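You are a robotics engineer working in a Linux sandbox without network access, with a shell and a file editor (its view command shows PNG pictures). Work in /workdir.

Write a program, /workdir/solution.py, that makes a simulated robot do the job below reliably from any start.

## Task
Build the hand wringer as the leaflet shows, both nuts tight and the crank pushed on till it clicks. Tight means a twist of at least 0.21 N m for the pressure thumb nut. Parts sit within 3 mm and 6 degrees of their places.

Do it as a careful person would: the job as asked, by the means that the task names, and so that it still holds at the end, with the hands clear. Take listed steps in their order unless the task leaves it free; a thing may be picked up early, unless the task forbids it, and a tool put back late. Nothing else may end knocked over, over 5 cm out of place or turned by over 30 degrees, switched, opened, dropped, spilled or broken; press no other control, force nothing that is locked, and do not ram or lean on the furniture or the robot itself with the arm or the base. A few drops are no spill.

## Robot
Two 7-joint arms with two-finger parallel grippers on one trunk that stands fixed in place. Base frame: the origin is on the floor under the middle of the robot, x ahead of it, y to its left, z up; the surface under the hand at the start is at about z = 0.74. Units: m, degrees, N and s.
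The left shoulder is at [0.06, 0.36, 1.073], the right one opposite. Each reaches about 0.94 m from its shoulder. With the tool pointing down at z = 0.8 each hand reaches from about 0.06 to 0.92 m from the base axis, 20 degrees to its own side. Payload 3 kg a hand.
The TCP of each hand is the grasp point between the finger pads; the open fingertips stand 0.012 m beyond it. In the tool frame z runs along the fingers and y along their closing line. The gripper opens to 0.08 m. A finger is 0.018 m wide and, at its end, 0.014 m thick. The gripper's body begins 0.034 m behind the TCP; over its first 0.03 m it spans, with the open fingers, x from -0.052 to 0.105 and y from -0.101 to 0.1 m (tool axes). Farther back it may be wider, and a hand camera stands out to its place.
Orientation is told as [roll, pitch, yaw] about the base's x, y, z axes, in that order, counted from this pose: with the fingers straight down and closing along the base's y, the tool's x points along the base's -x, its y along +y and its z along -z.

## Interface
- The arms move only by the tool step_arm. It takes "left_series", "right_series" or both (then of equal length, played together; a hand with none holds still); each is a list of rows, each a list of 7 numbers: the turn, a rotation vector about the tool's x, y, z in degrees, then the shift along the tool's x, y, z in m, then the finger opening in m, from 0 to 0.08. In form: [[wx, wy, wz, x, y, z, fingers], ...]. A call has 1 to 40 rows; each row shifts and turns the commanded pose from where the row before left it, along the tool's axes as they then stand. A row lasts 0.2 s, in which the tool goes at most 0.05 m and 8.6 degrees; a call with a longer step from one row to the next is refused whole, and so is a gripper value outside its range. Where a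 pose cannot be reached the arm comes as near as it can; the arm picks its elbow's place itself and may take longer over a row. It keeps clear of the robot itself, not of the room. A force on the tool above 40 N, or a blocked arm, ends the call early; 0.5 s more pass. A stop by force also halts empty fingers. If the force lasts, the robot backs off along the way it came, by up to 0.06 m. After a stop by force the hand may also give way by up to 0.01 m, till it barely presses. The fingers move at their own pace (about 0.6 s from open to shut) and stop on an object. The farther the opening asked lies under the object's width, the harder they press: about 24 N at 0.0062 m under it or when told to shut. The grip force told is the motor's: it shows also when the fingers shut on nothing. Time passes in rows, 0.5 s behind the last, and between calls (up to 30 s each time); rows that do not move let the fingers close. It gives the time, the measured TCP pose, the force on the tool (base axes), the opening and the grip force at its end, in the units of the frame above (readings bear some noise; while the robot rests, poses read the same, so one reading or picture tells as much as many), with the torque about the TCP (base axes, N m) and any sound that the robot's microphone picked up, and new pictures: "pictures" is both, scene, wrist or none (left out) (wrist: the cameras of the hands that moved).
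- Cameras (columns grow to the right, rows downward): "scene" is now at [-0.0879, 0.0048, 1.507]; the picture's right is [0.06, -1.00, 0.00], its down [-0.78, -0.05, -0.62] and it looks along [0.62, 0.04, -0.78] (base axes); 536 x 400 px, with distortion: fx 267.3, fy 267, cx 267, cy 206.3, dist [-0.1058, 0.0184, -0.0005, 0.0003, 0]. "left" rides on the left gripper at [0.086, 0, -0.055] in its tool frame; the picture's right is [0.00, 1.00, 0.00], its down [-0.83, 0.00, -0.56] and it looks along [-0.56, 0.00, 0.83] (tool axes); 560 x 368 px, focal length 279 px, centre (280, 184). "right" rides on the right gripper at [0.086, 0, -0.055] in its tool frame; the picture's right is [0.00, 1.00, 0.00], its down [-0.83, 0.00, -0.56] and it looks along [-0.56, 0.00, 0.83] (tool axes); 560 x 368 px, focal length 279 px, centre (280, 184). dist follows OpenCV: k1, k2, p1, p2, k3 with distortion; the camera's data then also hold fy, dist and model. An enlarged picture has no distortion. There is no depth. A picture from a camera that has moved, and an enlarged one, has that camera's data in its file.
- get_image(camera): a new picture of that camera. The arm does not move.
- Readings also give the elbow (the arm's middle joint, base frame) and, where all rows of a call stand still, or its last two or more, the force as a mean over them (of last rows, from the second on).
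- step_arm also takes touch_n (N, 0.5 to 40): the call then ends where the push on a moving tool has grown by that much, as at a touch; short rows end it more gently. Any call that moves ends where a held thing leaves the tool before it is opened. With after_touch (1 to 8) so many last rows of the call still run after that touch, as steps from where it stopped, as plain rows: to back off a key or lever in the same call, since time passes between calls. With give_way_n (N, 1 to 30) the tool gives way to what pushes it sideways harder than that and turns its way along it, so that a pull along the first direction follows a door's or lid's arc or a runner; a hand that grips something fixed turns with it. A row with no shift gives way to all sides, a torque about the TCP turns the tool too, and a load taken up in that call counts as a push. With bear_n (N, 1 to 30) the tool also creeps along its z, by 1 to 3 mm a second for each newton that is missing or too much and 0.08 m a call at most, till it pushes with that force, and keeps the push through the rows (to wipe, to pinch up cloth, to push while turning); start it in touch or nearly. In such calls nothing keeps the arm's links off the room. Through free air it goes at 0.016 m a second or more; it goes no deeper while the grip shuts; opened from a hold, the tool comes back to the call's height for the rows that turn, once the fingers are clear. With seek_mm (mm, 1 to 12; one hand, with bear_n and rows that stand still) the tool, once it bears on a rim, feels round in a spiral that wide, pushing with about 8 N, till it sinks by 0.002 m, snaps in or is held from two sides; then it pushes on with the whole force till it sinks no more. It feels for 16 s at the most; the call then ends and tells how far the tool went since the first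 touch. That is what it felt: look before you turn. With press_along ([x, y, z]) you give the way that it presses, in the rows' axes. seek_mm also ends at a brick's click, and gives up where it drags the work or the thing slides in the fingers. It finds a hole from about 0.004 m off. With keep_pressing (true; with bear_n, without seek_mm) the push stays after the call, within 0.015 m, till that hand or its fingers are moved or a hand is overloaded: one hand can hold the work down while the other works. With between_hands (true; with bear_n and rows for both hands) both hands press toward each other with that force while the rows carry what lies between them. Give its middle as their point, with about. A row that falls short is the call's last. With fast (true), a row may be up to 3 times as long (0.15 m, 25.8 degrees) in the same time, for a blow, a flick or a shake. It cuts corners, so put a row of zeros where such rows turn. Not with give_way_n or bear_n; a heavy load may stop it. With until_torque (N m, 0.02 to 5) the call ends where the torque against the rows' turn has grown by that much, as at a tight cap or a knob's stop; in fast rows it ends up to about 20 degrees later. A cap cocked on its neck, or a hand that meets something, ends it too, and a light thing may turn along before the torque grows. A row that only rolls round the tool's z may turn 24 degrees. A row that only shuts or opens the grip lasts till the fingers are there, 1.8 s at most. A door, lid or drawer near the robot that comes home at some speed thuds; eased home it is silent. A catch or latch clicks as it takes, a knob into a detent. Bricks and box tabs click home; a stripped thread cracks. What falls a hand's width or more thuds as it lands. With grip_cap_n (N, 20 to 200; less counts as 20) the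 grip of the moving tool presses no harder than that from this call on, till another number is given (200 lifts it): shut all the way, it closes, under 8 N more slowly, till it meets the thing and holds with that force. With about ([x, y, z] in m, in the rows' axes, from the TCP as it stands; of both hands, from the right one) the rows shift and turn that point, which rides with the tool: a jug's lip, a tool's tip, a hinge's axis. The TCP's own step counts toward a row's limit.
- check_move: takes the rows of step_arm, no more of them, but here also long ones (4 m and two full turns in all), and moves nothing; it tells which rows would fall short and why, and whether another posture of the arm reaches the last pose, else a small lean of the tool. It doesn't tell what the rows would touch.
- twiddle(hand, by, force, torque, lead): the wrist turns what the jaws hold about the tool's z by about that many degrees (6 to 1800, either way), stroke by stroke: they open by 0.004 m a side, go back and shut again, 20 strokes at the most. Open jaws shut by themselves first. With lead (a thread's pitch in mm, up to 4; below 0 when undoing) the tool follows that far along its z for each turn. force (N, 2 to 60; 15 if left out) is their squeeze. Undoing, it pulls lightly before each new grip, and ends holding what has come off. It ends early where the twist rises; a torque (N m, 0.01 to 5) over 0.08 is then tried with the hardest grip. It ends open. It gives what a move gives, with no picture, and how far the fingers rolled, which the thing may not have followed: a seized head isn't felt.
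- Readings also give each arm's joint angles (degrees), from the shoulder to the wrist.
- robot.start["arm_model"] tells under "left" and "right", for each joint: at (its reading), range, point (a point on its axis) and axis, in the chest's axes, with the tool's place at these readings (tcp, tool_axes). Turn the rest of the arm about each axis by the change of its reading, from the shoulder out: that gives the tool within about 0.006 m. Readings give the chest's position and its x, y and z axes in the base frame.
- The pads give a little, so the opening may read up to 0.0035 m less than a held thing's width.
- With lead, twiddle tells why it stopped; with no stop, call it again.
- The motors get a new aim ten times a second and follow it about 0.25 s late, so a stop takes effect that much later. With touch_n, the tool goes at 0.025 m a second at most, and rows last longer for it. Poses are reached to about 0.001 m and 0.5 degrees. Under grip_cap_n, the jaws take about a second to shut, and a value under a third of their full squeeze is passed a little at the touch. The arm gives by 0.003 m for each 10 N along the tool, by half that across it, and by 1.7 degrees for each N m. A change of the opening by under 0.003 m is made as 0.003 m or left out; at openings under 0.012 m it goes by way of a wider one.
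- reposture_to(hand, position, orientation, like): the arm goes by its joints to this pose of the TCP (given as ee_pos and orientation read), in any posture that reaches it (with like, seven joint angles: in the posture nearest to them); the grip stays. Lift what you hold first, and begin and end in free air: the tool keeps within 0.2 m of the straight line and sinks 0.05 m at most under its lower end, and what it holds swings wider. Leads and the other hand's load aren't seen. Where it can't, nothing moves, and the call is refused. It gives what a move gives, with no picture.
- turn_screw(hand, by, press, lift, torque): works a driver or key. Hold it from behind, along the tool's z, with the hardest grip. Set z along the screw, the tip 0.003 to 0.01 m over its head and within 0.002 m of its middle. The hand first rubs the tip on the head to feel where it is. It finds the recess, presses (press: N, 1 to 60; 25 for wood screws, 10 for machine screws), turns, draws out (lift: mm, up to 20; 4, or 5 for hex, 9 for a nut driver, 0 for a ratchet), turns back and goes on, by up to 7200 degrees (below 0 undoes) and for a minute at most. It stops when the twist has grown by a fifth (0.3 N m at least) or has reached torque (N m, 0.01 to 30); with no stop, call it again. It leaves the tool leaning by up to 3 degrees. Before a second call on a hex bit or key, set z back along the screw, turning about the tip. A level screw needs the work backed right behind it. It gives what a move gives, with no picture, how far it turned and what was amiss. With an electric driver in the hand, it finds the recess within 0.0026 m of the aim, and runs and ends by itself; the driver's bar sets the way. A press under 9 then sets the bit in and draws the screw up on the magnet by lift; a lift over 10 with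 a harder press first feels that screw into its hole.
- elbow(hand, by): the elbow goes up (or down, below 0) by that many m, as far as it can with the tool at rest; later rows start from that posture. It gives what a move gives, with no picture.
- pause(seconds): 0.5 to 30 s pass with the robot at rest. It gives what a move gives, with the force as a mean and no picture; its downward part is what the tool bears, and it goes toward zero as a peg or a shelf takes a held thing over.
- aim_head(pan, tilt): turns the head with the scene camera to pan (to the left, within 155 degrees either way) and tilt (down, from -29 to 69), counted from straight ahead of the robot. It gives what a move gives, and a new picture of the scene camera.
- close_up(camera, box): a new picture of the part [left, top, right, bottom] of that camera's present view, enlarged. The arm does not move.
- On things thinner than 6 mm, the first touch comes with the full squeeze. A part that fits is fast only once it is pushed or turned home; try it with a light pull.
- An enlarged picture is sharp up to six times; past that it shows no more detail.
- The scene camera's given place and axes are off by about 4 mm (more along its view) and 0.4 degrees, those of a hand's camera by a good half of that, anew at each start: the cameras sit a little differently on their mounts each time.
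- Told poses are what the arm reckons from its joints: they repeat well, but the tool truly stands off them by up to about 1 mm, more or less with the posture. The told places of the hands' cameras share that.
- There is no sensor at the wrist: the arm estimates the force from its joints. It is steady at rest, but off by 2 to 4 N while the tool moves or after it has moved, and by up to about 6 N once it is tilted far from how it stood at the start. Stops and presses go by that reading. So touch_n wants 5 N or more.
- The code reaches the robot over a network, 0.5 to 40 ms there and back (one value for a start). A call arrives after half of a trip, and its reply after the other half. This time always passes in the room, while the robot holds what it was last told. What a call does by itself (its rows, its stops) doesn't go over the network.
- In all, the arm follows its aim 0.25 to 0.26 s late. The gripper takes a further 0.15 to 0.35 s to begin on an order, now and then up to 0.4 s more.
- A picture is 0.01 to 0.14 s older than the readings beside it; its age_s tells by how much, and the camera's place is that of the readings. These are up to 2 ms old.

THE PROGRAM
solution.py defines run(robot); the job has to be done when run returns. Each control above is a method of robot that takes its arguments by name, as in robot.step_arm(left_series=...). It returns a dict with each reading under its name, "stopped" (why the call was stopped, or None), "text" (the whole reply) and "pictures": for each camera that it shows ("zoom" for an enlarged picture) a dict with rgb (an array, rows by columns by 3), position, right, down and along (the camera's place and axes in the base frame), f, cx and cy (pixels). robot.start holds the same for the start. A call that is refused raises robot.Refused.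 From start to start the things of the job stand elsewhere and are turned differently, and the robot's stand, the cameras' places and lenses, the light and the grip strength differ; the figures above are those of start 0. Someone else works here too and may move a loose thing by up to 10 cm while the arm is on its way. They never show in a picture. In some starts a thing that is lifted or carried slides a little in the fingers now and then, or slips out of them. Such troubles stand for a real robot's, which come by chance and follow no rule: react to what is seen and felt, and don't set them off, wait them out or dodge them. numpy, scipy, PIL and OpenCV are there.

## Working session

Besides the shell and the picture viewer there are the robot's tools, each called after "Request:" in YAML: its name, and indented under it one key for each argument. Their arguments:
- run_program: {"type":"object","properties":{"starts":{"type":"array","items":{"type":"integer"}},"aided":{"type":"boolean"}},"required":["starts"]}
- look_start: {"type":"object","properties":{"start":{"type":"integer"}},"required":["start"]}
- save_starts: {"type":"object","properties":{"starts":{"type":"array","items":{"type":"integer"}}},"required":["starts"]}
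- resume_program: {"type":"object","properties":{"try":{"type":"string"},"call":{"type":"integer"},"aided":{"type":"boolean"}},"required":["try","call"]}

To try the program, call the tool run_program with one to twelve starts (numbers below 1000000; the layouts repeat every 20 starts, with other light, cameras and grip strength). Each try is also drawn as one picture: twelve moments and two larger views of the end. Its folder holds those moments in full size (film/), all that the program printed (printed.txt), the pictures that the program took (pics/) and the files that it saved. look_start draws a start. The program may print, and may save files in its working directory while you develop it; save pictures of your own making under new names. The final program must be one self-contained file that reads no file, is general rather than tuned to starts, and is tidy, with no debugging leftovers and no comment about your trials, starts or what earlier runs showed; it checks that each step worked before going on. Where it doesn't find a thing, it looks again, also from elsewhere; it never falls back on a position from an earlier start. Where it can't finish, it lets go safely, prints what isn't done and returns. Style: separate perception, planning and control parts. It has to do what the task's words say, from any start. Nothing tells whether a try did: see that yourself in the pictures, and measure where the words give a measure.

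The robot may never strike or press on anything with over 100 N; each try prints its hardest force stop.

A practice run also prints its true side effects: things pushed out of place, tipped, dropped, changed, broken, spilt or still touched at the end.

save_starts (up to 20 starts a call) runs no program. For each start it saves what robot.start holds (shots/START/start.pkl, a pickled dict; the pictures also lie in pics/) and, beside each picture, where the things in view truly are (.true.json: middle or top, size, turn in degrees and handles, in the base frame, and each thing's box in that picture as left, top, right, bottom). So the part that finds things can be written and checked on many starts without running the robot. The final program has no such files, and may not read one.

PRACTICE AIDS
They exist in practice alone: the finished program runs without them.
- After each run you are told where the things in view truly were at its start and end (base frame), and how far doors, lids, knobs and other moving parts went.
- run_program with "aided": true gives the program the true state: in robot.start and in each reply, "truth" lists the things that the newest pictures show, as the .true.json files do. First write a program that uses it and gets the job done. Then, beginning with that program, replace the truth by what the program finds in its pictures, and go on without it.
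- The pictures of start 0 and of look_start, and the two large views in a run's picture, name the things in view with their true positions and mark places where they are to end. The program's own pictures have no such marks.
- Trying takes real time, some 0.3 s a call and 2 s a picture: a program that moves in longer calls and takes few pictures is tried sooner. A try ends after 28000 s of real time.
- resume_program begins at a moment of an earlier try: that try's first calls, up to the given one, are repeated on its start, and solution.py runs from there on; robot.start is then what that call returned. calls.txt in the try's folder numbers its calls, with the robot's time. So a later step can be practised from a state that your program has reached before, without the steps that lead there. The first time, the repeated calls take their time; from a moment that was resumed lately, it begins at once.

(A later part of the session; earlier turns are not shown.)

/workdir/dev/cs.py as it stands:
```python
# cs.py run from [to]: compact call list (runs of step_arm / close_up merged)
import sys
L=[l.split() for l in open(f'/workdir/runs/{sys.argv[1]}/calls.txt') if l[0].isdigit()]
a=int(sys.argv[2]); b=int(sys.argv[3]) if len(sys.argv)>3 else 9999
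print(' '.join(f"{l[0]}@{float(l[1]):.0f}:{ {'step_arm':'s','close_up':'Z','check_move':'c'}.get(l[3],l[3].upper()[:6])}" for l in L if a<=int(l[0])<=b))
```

```bash
cd /workdir; cat src/30_finding.py; cat dev/mont.py
```

```text
# ---------------------------------------------------------------- perception: finding things

SURE, CLEAR, PLAUSIBLE = 0.95, 0.74, 0.6
CELL = 3 * MM
CHART_X, CHART_Y = np.arange(0.15, 1.1, CELL), np.arange(-0.75, 0.75, CELL)
CHART = grid(CHART_X, CHART_Y)


def disc(radius):
    return cv2.getStructuringElement(cv2.MORPH_ELLIPSE, (2 * radius + 1,) * 2)


def chart(view, layer, level):
    """A layer of the picture as seen from above, on a level plane."""
    pixels = view.project(np.c_[CHART, np.full(len(CHART), level)]).reshape(len(CHART_X), len(CHART_Y), 2)
    return cv2.remap(layer, np.clip(pixels, -10, 1e4).astype(np.float32), None, cv2.INTER_LINEAR)


class Ground:
    """The table's bare wood and the boards that lie on it."""

    def __init__(self, views):
        top = TABLE_Z + BOARD_THICKNESS
        wood, blue = (sum(chart(view, view.colour_map(colour), level) for view in views) for colour, level in
                      ((WOOD, TABLE_Z), (BLUE, top)))
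        wood, blue = (cv2.morphologyEx(np.uint8(mask), cv2.MORPH_OPEN, disc(1))
                      for mask in ((wood > 0.6) & (blue < 0.6), (blue > 0.6) & (wood < 0.7)))
        _, patches, sizes, _ = cv2.connectedComponentsWithStats(cv2.dilate(wood | blue, disc(2)))
        self.table = cv2.morphologyEx(np.uint8(patches == 1 + sizes[1:, -1].argmax()), cv2.MORPH_CLOSE, disc(20))
        self.bare = CELL * self.table * np.maximum(*(cv2.distanceTransform(m, cv2.DIST_L2, 3) for m in (wood, blue)))
        self.boards = []
        outlines = cv2.findContours(cv2.morphologyEx(blue, cv2.MORPH_CLOSE, disc(4)), cv2.RETR_EXTERNAL,
                                    cv2.CHAIN_APPROX_SIMPLE)[0]
        for outline in outlines:
            if cv2.contourArea(outline) * CELL ** 2 > 0.015:
                centre, size, yaw = cv2.minAreaRect(np.float32((outline[:, 0, ::-1] * CELL + CHART[0]) / MM))
                pose = at_mm(*centre) @ shift(Z * (top - BOARD_THICKNESS / 2)) @ turn(Z, yaw)
                self.boards.append(Solid(pose, np.r_[np.array(size) * MM + CELL, BOARD_THICKNESS] / 2))

    def levels(self, points, grown=0.0):
        flat = np.c_[points[:, :2], np.full(len(points), TABLE_Z + BOARD_THICKNESS / 2)]
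        return TABLE_Z + BOARD_THICKNESS * np.any([board.gap(flat) < grown for board in self.boards], 0)

    def level(self, position):
        return float(np.max(self.levels(np.array([position]))))

    def put_down(self, shape, pose, eye):
        """The pose slid along the line of sight until it touches the ground, and laid flat if it nearly is."""
        points, sight = apply(pose, shape.points), pose[:3, 3] - eye
        least, most = (np.min(points[:, 2] - self.levels(points, doubt)) - shape.stand for doubt in (4 * MM, -4 * MM))
        pose = shift(-np.clip(0, least, most) * sight / sight[2]) @ pose
        flat = levelled(shape, pose)
        return pose if flat is None else flat

    def block(self, spot):
        self.bare = np.minimum(self.bare, np.linalg.norm(CHART - spot, axis=1).reshape(self.bare.shape) - 0.03)

    def cells(self, points):
        indices = np.round((points[:, :2] - CHART[0]) / CELL).astype(int)
        return tuple(np.clip(indices, 0, np.array(self.bare.shape) - 1).T)

    def room(self, points):
        """How far round each point the table or a board is bare and level."""
        return self.bare[self.cells(points)]

    def carries(self, thing):
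        return self.table[self.cells(thing.points())].mean() > 0.75


def at_level(points, eye, level):
    """The points slid along their lines of sight to that height."""
    return eye + (points - eye) * (level - eye[2]) / (points[..., 2:] - eye[2])


def landing(aim, eye, ground, solids):
    """Where a small thing that shows toward the aim would be, lying on the first of the solids in line."""
    line = at_level(aim, eye, TABLE_Z + np.arange(0.16, 0.009, -3 * MM)[:, None])
    gaps = [line[:, 2] - ground.levels(line)] + [solid.gap(line) for solid in solids if solid.half[0] > 5 * MM]
    return line[np.argmax(np.min(gaps, 0) < 0.013)]


def colour_spots(view, shape, ground, known, overlay=0.0):
    """Amounts and places of the shape's colour on the table; where known things show, it counts by the overlay."""
    middle = apply(shape.resting(np.eye(4), 0, 0, 0, TABLE_Z + BOARD_THICKNESS / 2), shape.solids[0].pose[:3, 3])
    layer = view.colour_map(shape.colour) * np.float32(np.where(view.silhouette(solids_of(known), 1), overlay, 1))
    if shape.size < 0.1:
        layer = layer * (0.1 + view.detail)
    cells = np.max(shape.solids[0].half) / CELL
    amount = cv2.GaussianBlur(chart(view, layer, middle[2]) * ground.table, (0, 0), 0.4 * cells)
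    peaks = (amount == cv2.dilate(amount, np.ones((int(1.2 * cells) | 1,) * 2, np.uint8))) & (amount > 0.03)
    spots = np.c_[CHART[peaks.ravel()] - middle[:2], np.full(peaks.sum(), middle[2])]
    return sorted(zip(amount[peaks], spots), key=lambda spot: -spot[0])


def colour_agreement(view, shape, pose, others):
    """How much of the silhouette has the shape's colour, less what is not accounted for round about it."""
    def share(colour, points):
        pixels = view.project(points)
        column, row = np.round(pixels[view.shows(pixels)]).astype(int).T
        return view.colour_map(colour)[row, column].sum() / (view.clear[row, column].sum() + 1)

    inside, outside = colour_probes(view, shape, pose, 3 * MM)
    on_ground = ~hidden(at_level(outside, view.eye, TABLE_Z), view.eye, others)
    bare = min(1.0, (share(WOOD, outside[on_ground]) + share(BLUE, outside[on_ground])) / 0.7)
    amiss = 0.3 * share(shape.colour, outside[on_ground]) + 0.6 * (1 - bare)
    return share(shape.colour, inside[~hidden(inside, view.eye, others)]) - on_ground.mean() * amiss


def share_in_view(view, shape, pose, others=()):
    points = apply(pose, thinned(shape.points, 80))
    seen = view.shows(view.project(points)) & ~hidden(points, view.eye, others)
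    column, row = np.round(view.project(points[seen])).astype(int).T
    return view.clear[row, column].sum() / len(points)


def rated(view, shape, fit, others=()):
    """The fit as a thing, with a quality that counts edges, colour and the usual way of lying."""
    colour, upright = colour_agreement(view, shape, fit.pose, others), shape.tumbles(fit.pose) == 0
    return Thing(shape, fit.pose, fit.support + 0.3 * colour + 0.03 * upright)


def cross_checked(views, thing, ground, others):
    """The thing fitted to all the pictures that show it, with its mean quality in them."""
    shape = thing.shape
    showing = [view for view in views if share_in_view(view, shape, thing.pose, others) > 0.7]
    if not showing:
        return replace(thing, quality=0.7 * thing.quality)
    leans = 1 if shape.size > 0.1 else 5
    pose = refine(showing, shape, thing.pose, stiffness((8, 8, 2), (leans, leans, 10)), 5 * MM).pose
    each = [max(rated(view, shape, refine([view], shape, start, stiffness(2, 1), 4 * MM)).quality
                for start in (pose, thing.pose)) for view in showing]
    return Thing(shape, ground.put_down(shape, pose, showing[0].eye), float(np.mean(each)))


def match_at(view, shape, spot, window, level, leans=0, others=()):
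    """Matches of the shape in a window round the spot, lying on the level or leaning by some steps; best first."""
    tolerance = max(2.5 * MM, shape.size / 45)
    rests = [shape.resting(rest, yaw, *spot[:2], level) for rest, yaw in shape.attitudes]
    poses = [pose for rest in rests for pose in shape.leaning(rest, leans)]
    shifts = grid(steps(-window, window, tolerance), steps(-window, window, tolerance), [0])
    hold = stiffness((8, 8, 5), (10, 10, 10)) if leans else stiffness((8, 8, 1.5), (0.5, 0.5, 10))
    ranked = scan(view, shape, poses, shifts, tolerance, others=others)[:4 + 6 * leans]
    fits = [refine([view], shape, pose, hold, 1.3 * tolerance, others=others) for _, pose in ranked]
    return sorted((rated(view, shape, fit, others) for fit in fits), key=lambda thing: -thing.quality)


def match_on(ground, view, shape, spot, window, others=()):
    """As match_at; a small thing at a board's rim may also lie on the other level, or lean."""
    levels = {ground.level(spot[:2] + offset) for offset in grid((-0.025, 0.025), (-0.025, 0.025))}
    matches = match_at(view, shape, spot, window, ground.level(spot), others=others)
    if matches and 0.5 < matches[0].quality < SURE + 0.1 and len(levels) > 1 and shape.size < 0.1:
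        leaning = match_at(view, shape, matches[0].pose[:3, 3], 0.012, np.mean(list(levels)), 1, others)
        matches += [replace(match, quality=match.quality - 0.03) for match in leaning]
    return sorted(matches, key=lambda thing: -thing.quality)


def sightings(views, shape, count, ground, known):
    """Likely places of count things of the shape, each fitted to all the pictures that show it."""
    spots = sorted(((rank - amount, view, spot) for view in views
                    for rank, (amount, spot) in enumerate(colour_spots(view, shape, ground, known)[:count + 3])),
                   key=lambda entry: entry[0])
    found, certain = [], SURE + 0.1 * (shape in BLOCKS)
    for _, view, spot in spots:
        sure = pick_out([thing for thing in found if thing.quality > certain], {shape: count}, known)
        if len(sure) == count:
            break
        if any(np.linalg.norm(thing.pose[:2, 3] - spot[:2]) < 0.4 * shape.size for thing in sure):
            continue
        found += [cross_checked(views, thing, ground, solids_of(known))
                  for thing in match_on(ground, view, shape, spot, 0.012 + 0.17 * shape.size)[:1]
                  if thing.quality > PLAUSIBLE and ground.carries(thing)]
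    return [thing for thing in found if ground.carries(thing)]


def take_stock(views, wanted, ground, known):
    """Candidates for the wanted things; those that are sure narrow the search for the next."""
    found = []
    for shape, count in wanted.items():
        sure = pick_out([t for t in found if t.quality > SURE + (0.1 if t.shape in BLOCKS else -0.1)], wanted, known)
        found += sightings(views, shape, count, ground, [*known, *sure])
    return found


def sinks_into(thing, solids):
    return any(np.mean(solid.gap(apply(thing.pose, thing.shape.core)) < 0) > 0.15 for solid in solids)


def overlap(thing, other):
    """Whether two things claim the same room."""
    return sinks_into(thing, other.solids()) or sinks_into(other, thing.solids())


def pick_out(candidates, wanted, known):
    """Of the candidates the best, long parts first, that keep clear of each other and of the known things."""
    chosen = []
    for thing in sorted(candidates, key=lambda thing: -thing.quality - 0.15 * (thing.shape.size > 0.1)):
        if (sum(t.shape is thing.shape for t in chosen) < wanted[thing.shape]
                and not any(overlap(thing, other) for other in (*known, *chosen))):
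            chosen.append(thing)
    return chosen


def find_leaflet(views):
    """The leaflet stands behind the work and faces the robot."""
    found = []
    for view in views:
        poses = [shift([0.85, 0, TABLE_Z]) @ turn(Z, yaw) for yaw in range(-40, 41, 4)]
        shifts = grid(steps(-0.3, 0.3, 0.012), steps(-0.4, 0.4, 0.012), [0])
        for _, pose in scan(view, LEAFLET, poses, shifts, 0.012)[:2]:
            fit = refine(views, LEAFLET, pose, stiffness((20, 20, 1), (0.5, 0.5, 5)), 0.015)
            found.append(rated(view, LEAFLET, fit))
    return max(found, key=lambda thing: thing.quality, default=None)


def levelled(shape, pose):
    """The pose laid flat on the table or a board if it nearly is, else None."""
    upward = max((side * axis for axis in pose[:3, :3].T for side in (-1, 1)), key=lambda axis: axis[2])
    lean = np.degrees(np.arccos(min(1.0, upward[2])))
    flat = turned(pose, unit(np.cross(upward, Z)), lean)
    bottom = apply(flat, shape.points)[:, 2].min() - shape.stand
    drop = min((bottom - level for level in (TABLE_Z, TABLE_Z + BOARD_THICKNESS)), key=abs)
    return shift(-Z * drop) @ flat if abs(drop) < 3.5 * MM and lean < min(4, 0.25 / shape.size) else None


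def settled(views, thing, ground, others):
    """The thing fitted closely, resting on the ground unless the pictures clearly show otherwise."""
    shape = thing.shape
    leaning = stiffness(6, (0.1 if shape in ROLLERS else 8, 8, 8), thing.pose)
    free = refine(views, shape, thing.pose, leaning, (2.5 if len(views) == 1 else 5) * MM, others=others)
    start = ground.put_down(shape, free.pose, views[-1].eye)
    hold = leaning + stiffness((6, 6, 1.5), 90)
    if levelled(shape, start) is not None:
        hold = stiffness((6, 6, 0.5), (0.2, 0.2, 8))
    resting = refine(views, shape, start, hold, 2 * MM, others=others)
    points = apply(free.pose, shape.points)
    afloat = min([distance(start, free.pose)] + [abs(solid.gap(points).min()) for solid in others])
    doubt = np.clip(afloat / 0.05, 0.06, 0.25)
    fit = max(resting, replace(free, support=free.support - doubt), key=lambda fit: fit.support)
    qualities = [rated(view, shape, fit, others).quality - max(0.0, 0.6 - share_in_view(view, shape, fit.pose, others))
                 for view in views]
    return Thing(shape, fit.pose, float(np.mean(qualities)))


def recognise(views, thing, ground, others):
    """What close pictures show where the thing is thought to be; blocks may have been mistaken for each other."""
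    def consider(matches):
        candidates = [settled(views, match, ground, others) for match in matches]
        found.extend(candidate for candidate in candidates if not sinks_into(candidate, others))

    def best():
        return max(found, key=lambda candidate: candidate.quality + 0.05 * (candidate.shape is thing.shape))

    found, view, aim = [replace(thing, quality=0.0)], views[-1], thing.pose[:3, 3]
    consider([replace(thing, pose=track(views, thing.shape, thing.pose, (5, 5, 1), (1, 1, 4), others=others).pose)])
    for shape in BLOCKS if thing.shape in BLOCKS else [thing.shape]:
        if shape is thing.shape or best().quality < SURE + 0.15:
            consider(match_on(ground, view, shape, aim, 0.018, others)[:3])
    for spot in landing(aim, view.eye, ground, others), aim:
        if best().quality < SURE - 0.05:
            consider(match_at(view, thing.shape, spot, 0.015 + 0.1 * thing.shape.size, spot[2] - 0.013, 3, others))
    return best()


class Scene:
    """What is known of the table and the things on it."""

    def __init__(self):
        self.things, self.ground, self.bed = [], None, None
        self.candidates = []  # all sightings of the last survey
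        self.mistakes = []  # sightings that a closer look did not bear out
        self.lost = []  # things that have to be looked for, as they were last seen
        self.bumps = []  # tool poses that the hand was stopped on its way to

    def loose(self, shape):
        return [thing for thing in self.things if thing.shape is shape and not thing.fixed]

    def besides(self, *things):
        return [thing for thing in self.things if thing not in things]

    def cover(self, thing):
        """The solids of the other things that stand near enough to hide it."""
        return solids_of(other for other in self.besides(thing) if other.shape is not LEAFLET
                         and distance(other.pose, thing.pose) < 0.15 + (other.shape.size + thing.shape.size) / 2)

    def assembly(self):
        return [thing for thing in self.things if thing.fixed and thing.shape is not LEAFLET]

    def strays(self):
        """The loose things that lie on the bed or hang on its rods, the highest first."""
        found = [thing for thing in self.things if not thing.fixed
                 and np.all(np.abs(self.bed.solids()[0].local(thing.pose[:3, 3])[:2]) < BED.solids[0].half[:2])]
        return sorted(found, key=lambda thing: -thing.pose[2, 3])

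    def fix(self, thing):
        """Counts the thing as built in; what was thought to lie in its room is forgotten."""
        thing.fixed = True
        self.things = [other for other in self.things if other.fixed or not overlap(other, thing)]

    def move_bed(self, pose):
        change = pose @ inverse(self.bed.pose)
        for thing in self.assembly():
            thing.pose = change @ thing.pose

    def find_workplace(self, views):
        """Finds the ground, the leaflet and the bed; returns whether the bed was seen."""
        self.ground, leaflet = Ground(views), find_leaflet(views)
        self.things = [replace(leaflet, fixed=True)] if leaflet and leaflet.quality > 0.4 else []
        beds = [bed for bed in sightings(views, BED, 1, self.ground, self.things) if bed.quality > PLAUSIBLE]
        if beds:
            self.bed = replace(max(beds, key=lambda bed: bed.quality), fixed=True)
            self.things.append(self.bed)
        return bool(beds)

    def missing(self, things):
        counts = {shape: count - sum(thing.shape is shape for thing in things) for shape, count in KIT.items()}
        return {shape: count for shape, count in counts.items() if count > 0}

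    def doubt(self, thing):
        """How much less a sighting counts for the mistakes that were made at its place."""
        return 0.2 * sum(distance(m.pose, thing.pose) < 0.02 for m in self.mistakes if m.shape is thing.shape)

    def update(self, views):
        """Looks afresh for all that is loose; earlier sightings still count, but for less."""
        known = [thing for thing in self.things if thing.fixed]
        wanted = self.missing(known)
        self.candidates = take_stock(views, wanted, self.ground, known)
        found = [replace(thing, quality=thing.quality - self.doubt(thing)) for thing in self.candidates]
        found += [replace(old, quality=0.88 * old.quality) for old in self.besides(*known) if old.shape in wanted]
        self.things = known + pick_out([thing for thing in found if thing.quality > PLAUSIBLE], wanted, known)

    def runners_up(self, shape):
        """The best sightings of the shape that were passed over and have not been refuted."""
        open_to_doubt = [thing for thing in self.candidates if thing.shape is shape and not self.doubt(thing)]
        return pick_out([thing for thing in open_to_doubt if thing.quality > PLAUSIBLE], {shape: 2}, self.things)

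    def hunches(self, views, lost):
        """Guesses at a lost thing from its colour alone, on other things too; the likeliest first."""
        others, guesses, chosen = self.besides(lost), [], []
        for view in views:
            for amount, spot in colour_spots(view, lost.shape, self.ground, others, 0.5)[:8]:
                position = landing(spot, view.eye, self.ground, solids_of(others))
                likelihood = amount / (0.1 + np.linalg.norm(position[:2] - lost.pose[:2, 3]))
                guesses.append((likelihood, Thing(lost.shape, shift(position))))
        taken = [other for other in others if other.shape is lost.shape]
        for _, guess in sorted(guesses, key=lambda entry: -entry[0]):
            if not self.doubt(guess) and all(distance(guess.pose, other.pose) > 0.025 for other in taken + chosen):
                chosen.append(guess)
        return chosen

    def lose(self, thing):
        self.things = self.besides(thing)
        self.lost.append(thing)


#!/usr/bin/env python3
"""mont.py out cols [-r] [-s scale] files..."""
import sys
from PIL import Image, ImageDraw
a=sys.argv[1:]; out=a.pop(0); cols=int(a.pop(0)); rot=False; sc=1
while a[0].startswith('-'):
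    o=a.pop(0)
    if o=='-r': rot=True
    if o=='-s': sc=float(a.pop(0))
ims=[Image.open(f).convert('RGB') for f in a]
if rot: ims=[i.rotate(180) for i in ims]
ims=[i.resize((int(i.width*sc),int(i.height*sc)),Image.LANCZOS) for i in ims]
w=max(i.width for i in ims);h=max(i.height for i in ims)
W=Image.new('RGB',(w*cols,h*((len(ims)+cols-1)//cols)))
for k,(i,f) in enumerate(zip(ims,a)):
    ImageDraw.Draw(i).text((3,3),f.split('/')[-1][:-4],fill=(255,255,0))
    W.paste(i,((k%cols)*w,(k//cols)*h))
W.save(out)
```

```bash
cd /workdir/runs/031_start107/pics; ls | grep png | awk -F_ '$1>=575 && $1<=960' | sort -n | tr '\n' ' '; cat 700_right.json; python3 ../../../dev/mont.py /tmp/a.png 4 -s 0.7 $(ls | grep -E '(left|right).png' | awk -F_ '$1>=579 && $1<=760' | sort -n | grep -v -E '^(644|649|656|661)')
```

```text
579_right.png 580_zoom.png 584_left.png 585_zoom.png 589_left.png 590_zoom.png 593_left.png 594_zoom.png 599_left.png 600_zoom.png 602_left.png 603_zoom.png 606_left.png 607_zoom.png 610_left.png 611_zoom.png 614_left.png 615_zoom.png 624_left.png 625_zoom.png 629_right.png 630_zoom.png 633_right.png 634_zoom.png 644_left.png 645_zoom.png 646_zoom.png 647_zoom.png 648_zoom.png 649_right.png 650_zoom.png 651_zoom.png 652_zoom.png 653_zoom.png 656_left.png 657_zoom.png 658_zoom.png 659_zoom.png 660_zoom.png 661_right.png 662_zoom.png 663_zoom.png 664_zoom.png 665_zoom.png 669_right.png 670_zoom.png 673_right.png 674_zoom.png 685_right.png 686_zoom.png 691_right.png 692_zoom.png 697_right.png 698_zoom.png 700_right.png 701_zoom.png 703_right.png 704_zoom.png 714_right.png 715_zoom.png 718_right.png 719_zoom.png 730_right.png 731_zoom.png 734_right.png 735_zoom.png 740_right.png 741_zoom.png 750_right.png 751_zoom.png 755_right.png 756_zoom.png 766_right.png 767_zoom.png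 770_right.png 771_zoom.png 781_right.png 782_zoom.png 787_right.png 788_zoom.png 792_right.png 793_zoom.png 804_right.png 805_zoom.png 809_right.png 810_zoom.png 822_right.png 823_zoom.png 827_right.png 828_zoom.png 839_right.png 840_zoom.png 845_right.png 846_zoom.png 857_right.png 858_zoom.png 862_right.png 863_zoom.png 874_right.png 875_zoom.png 880_right.png 881_zoom.png 892_right.png 893_zoom.png 897_right.png 898_zoom.png 910_right.png 911_zoom.png 915_right.png 916_zoom.png 927_right.png 928_zoom.png 932_right.png 933_zoom.png 945_right.png 946_zoom.png 950_right.png 951_zoom.png 959_right.png 960_zoom.png {"position": [0.5479, -0.1549, 0.9979], "right": [-0.9802, -0.198, 0.0024], "down": [-0.1621, 0.8094, 0.5645], "along": [-0.1138, 0.5529, -0.8255], "f": 279.1, "cx": 280.0, "cy": 184.0, "age_s": 0.029}
```

View /tmp/a.png

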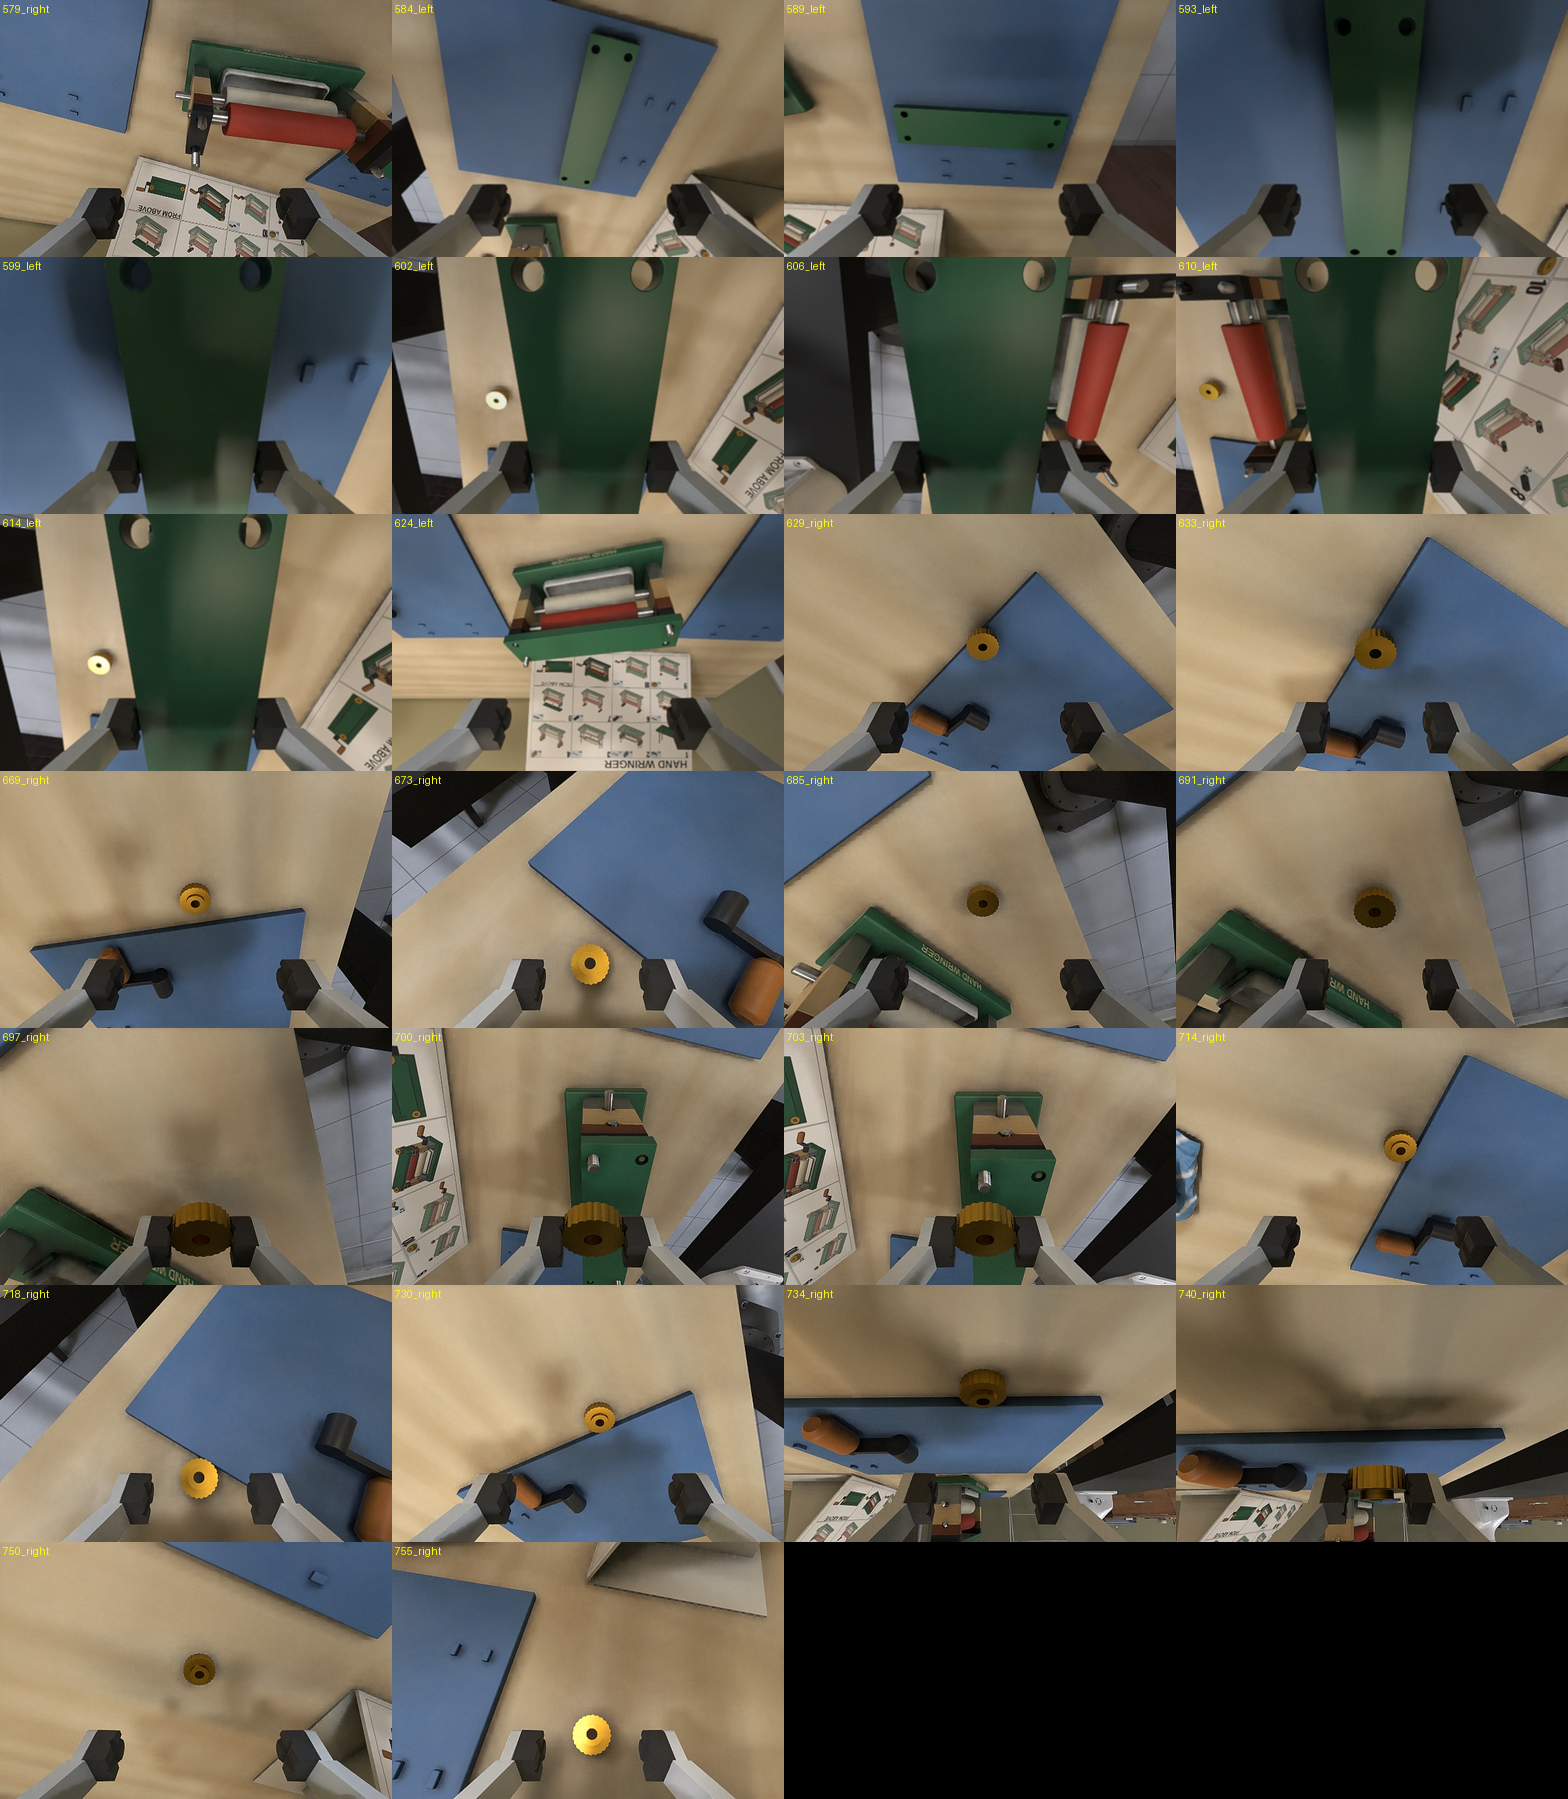

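```bash
cd /workdir/runs/031_start107/pics; python3 ../../../dev/mont.py /tmp/a.png 6 -s 0.5 $(ls | grep -E 'png' | awk -F_ '$1>=750 && $1<=793' | sort -n ) $(ls | grep -E 'png' | awk -F_ '$1>=945 && $1<=1004' | sort -n ) $(ls | grep -E 'png' | awk -F_ '$1>=1035 && $1<=1054' | sort -n )
cd /workdir; python3 dev/cs.py 031_start106 800 905; ls runs/031_start106/pics | grep png | sort -n | tail -230 | tr '\n' ' '
```

```text
800@1171:Z 801@1172:c 802@1173:s 803@1174:s 804@1174:Z 805@1176:s 806@1178:s 807@1179:s 808@1180:s 809@1181:s 810@1181:Z 811@1186:s 812@1186:s 813@1186:Z 814@1186:c 815@1188:s 816@1189:s 817@1189:Z 818@1189:c 819@1191:s 820@1192:s 821@1192:Z 822@1193:s 823@1194:s 824@1195:s 825@1195:Z 826@1198:s 827@1201:s 828@1202:s 829@1204:s 830@1205:s 831@1205:c 832@1208:s 833@1209:s 834@1209:Z 835@1215:s 836@1215:c 837@1218:s 838@1219:s 839@1219:Z 840@1220:c 841@1221:s 842@1222:s 843@1222:Z 844@1224:s 845@1226:s 846@1227:s 847@1228:s 848@1229:s 849@1229:Z 850@1232:s 851@1233:s 852@1233:Z 853@1234:s 854@1235:s 855@1235:Z 856@1237:s 857@1239:s 858@1240:s 859@1240:s 860@1241:s 861@1241:Z 862@1243:s 863@1245:s 864@1246:s 865@1247:s 866@1248:s 867@1250:s 868@1254:s 869@1254:c 870@1257:s 871@1257:s 872@1257:Z 873@1258:c 874@1260:s 875@1260:s 876@1260:Z 877@1263:s 878@1264:s 879@1266:s 880@1267:s 881@1267:s 882@1267:Z 883@1269:s 884@1270:s 885@1273:s 886@1278:REPOST 887@1279:REPOST 888@1282:s 889@1283:s 890@1283:Z 891@1283:Z 892@1283:Z 893@1283:Z 894@1284:s 895@1284:Z 896@1284:Z 897@1284:Z 898@1284:Z 899@1286:s 900@1287:s 901@1287:Z 902@1287:Z 903@1287:Z 904@1287:Z 905@1288:s
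682_left.png 683_zoom.png 692_left.png 693_zoom.png 701_left.png 702_zoom.png 707_left.png 708_zoom.png 719_right.png 720_zoom.png 725_right.png 726_zoom.png 731_right.png 732_zoom.png 742_right.png 743_zoom.png 747_right.png 748_zoom.png 753_right.png 754_zoom.png 757_right.png 758_zoom.png 760_right.png 761_zoom.png 769_right.png 770_zoom.png 774_right.png 775_zoom.png 778_right.png 779_zoom.png 784_right.png 785_zoom.png 787_right.png 788_zoom.png 790_right.png 791_zoom.png 797_right.png 798_zoom.png 807_right.png 808_zoom.png 813_left.png 814_zoom.png 818_left.png 819_zoom.png 824_left.png 825_zoom.png 827_left.png 828_zoom.png 830_left.png 831_zoom.png 836_left.png 837_zoom.png 845_left.png 846_zoom.png 851_left.png 852_zoom.png 855_left.png 856_zoom.png 861_left.png 862_zoom.png 864_left.png 865_zoom.png 868_left.png 869_zoom.png 872_left.png 873_zoom.png 876_left.png 877_zoom.png 885_left.png 886_zoom.png 890_right.png 891_zoom.png 894_right.png 895_zoom.png 900_right.png 901_zoom.png 904_right.png 905_zoom.png 907_right.png 908_zoom.png 913_right.png 914_zoom.png 924_left.png 925_zoom.png 928_left.png 929_zoom.png 934_left.png 935_zoom.png 942_left.png 943_zoom.png 944_zoom.png 945_zoom.png 946_zoom.png 947_right.png 948_zoom.png 949_zoom.png 950_zoom.png 951_zoom.png 953_left.png 954_zoom.png 955_zoom.png 956_zoom.png 957_zoom.png 958_right.png 959_zoom.png 960_zoom.png 961_zoom.png 962_zoom.png 966_right.png 967_zoom.png 971_right.png 972_zoom.png 975_right.png 976_zoom.png 978_left.png 979_zoom.png 980_zoom.png 981_zoom.png 982_zoom.png 983_right.png 984_zoom.png 985_zoom.png 986_zoom.png 987_zoom.png 989_left.png 990_zoom.png 991_zoom.png 992_zoom.png 993_zoom.png 994_right.png 995_zoom.png 996_zoom.png 997_zoom.png 998_zoom.png 1002_left.png 1003_zoom.png 1006_left.png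 1007_zoom.png 1010_left.png 1011_zoom.png 1014_left.png 1015_zoom.png 1016_zoom.png 1017_zoom.png 1018_zoom.png 1019_right.png 1020_zoom.png 1021_zoom.png 1022_zoom.png 1023_zoom.png 1025_left.png 1026_zoom.png 1027_zoom.png 1028_zoom.png 1029_zoom.png 1030_right.png 1031_zoom.png 1032_zoom.png 1033_zoom.png 1034_zoom.png 1038_right.png 1039_zoom.png 1042_right.png 1043_zoom.png 1046_right.png 1047_zoom.png 1050_right.png 1051_zoom.png 1055_left.png 1056_zoom.png 1060_left.png 1061_zoom.png 1064_left.png 1065_zoom.png 1067_left.png 1068_zoom.png 1069_zoom.png 1070_zoom.png 1071_zoom.png 1072_right.png 1073_zoom.png 1074_zoom.png 1075_zoom.png 1076_zoom.png 1078_left.png 1079_zoom.png 1080_zoom.png 1081_zoom.png 1082_zoom.png 1083_right.png 1084_zoom.png 1085_zoom.png 1086_zoom.png 1087_zoom.png 1091_left.png 1092_zoom.png 1095_left.png 1096_zoom.png 1098_left.png 1099_zoom.png 1100_zoom.png 1101_zoom.png 1102_zoom.png 1103_right.png 1104_zoom.png 1105_zoom.png 1106_zoom.png 1107_zoom.png 1109_left.png 1110_zoom.png 1111_zoom.png 1112_zoom.png 1113_zoom.png 1114_right.png 1115_zoom.png 1116_zoom.png 1117_zoom.png 1118_zoom.png 1123_left.png 1124_zoom.png 1128_right.png 1129_zoom.png 1132_right.png 1133_zoom.png 1137_left.png 1138_zoom.png 1143_right.png 1144_zoom.png 1149_left.png 1150_zoom.png 
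```

View /tmp/a.png

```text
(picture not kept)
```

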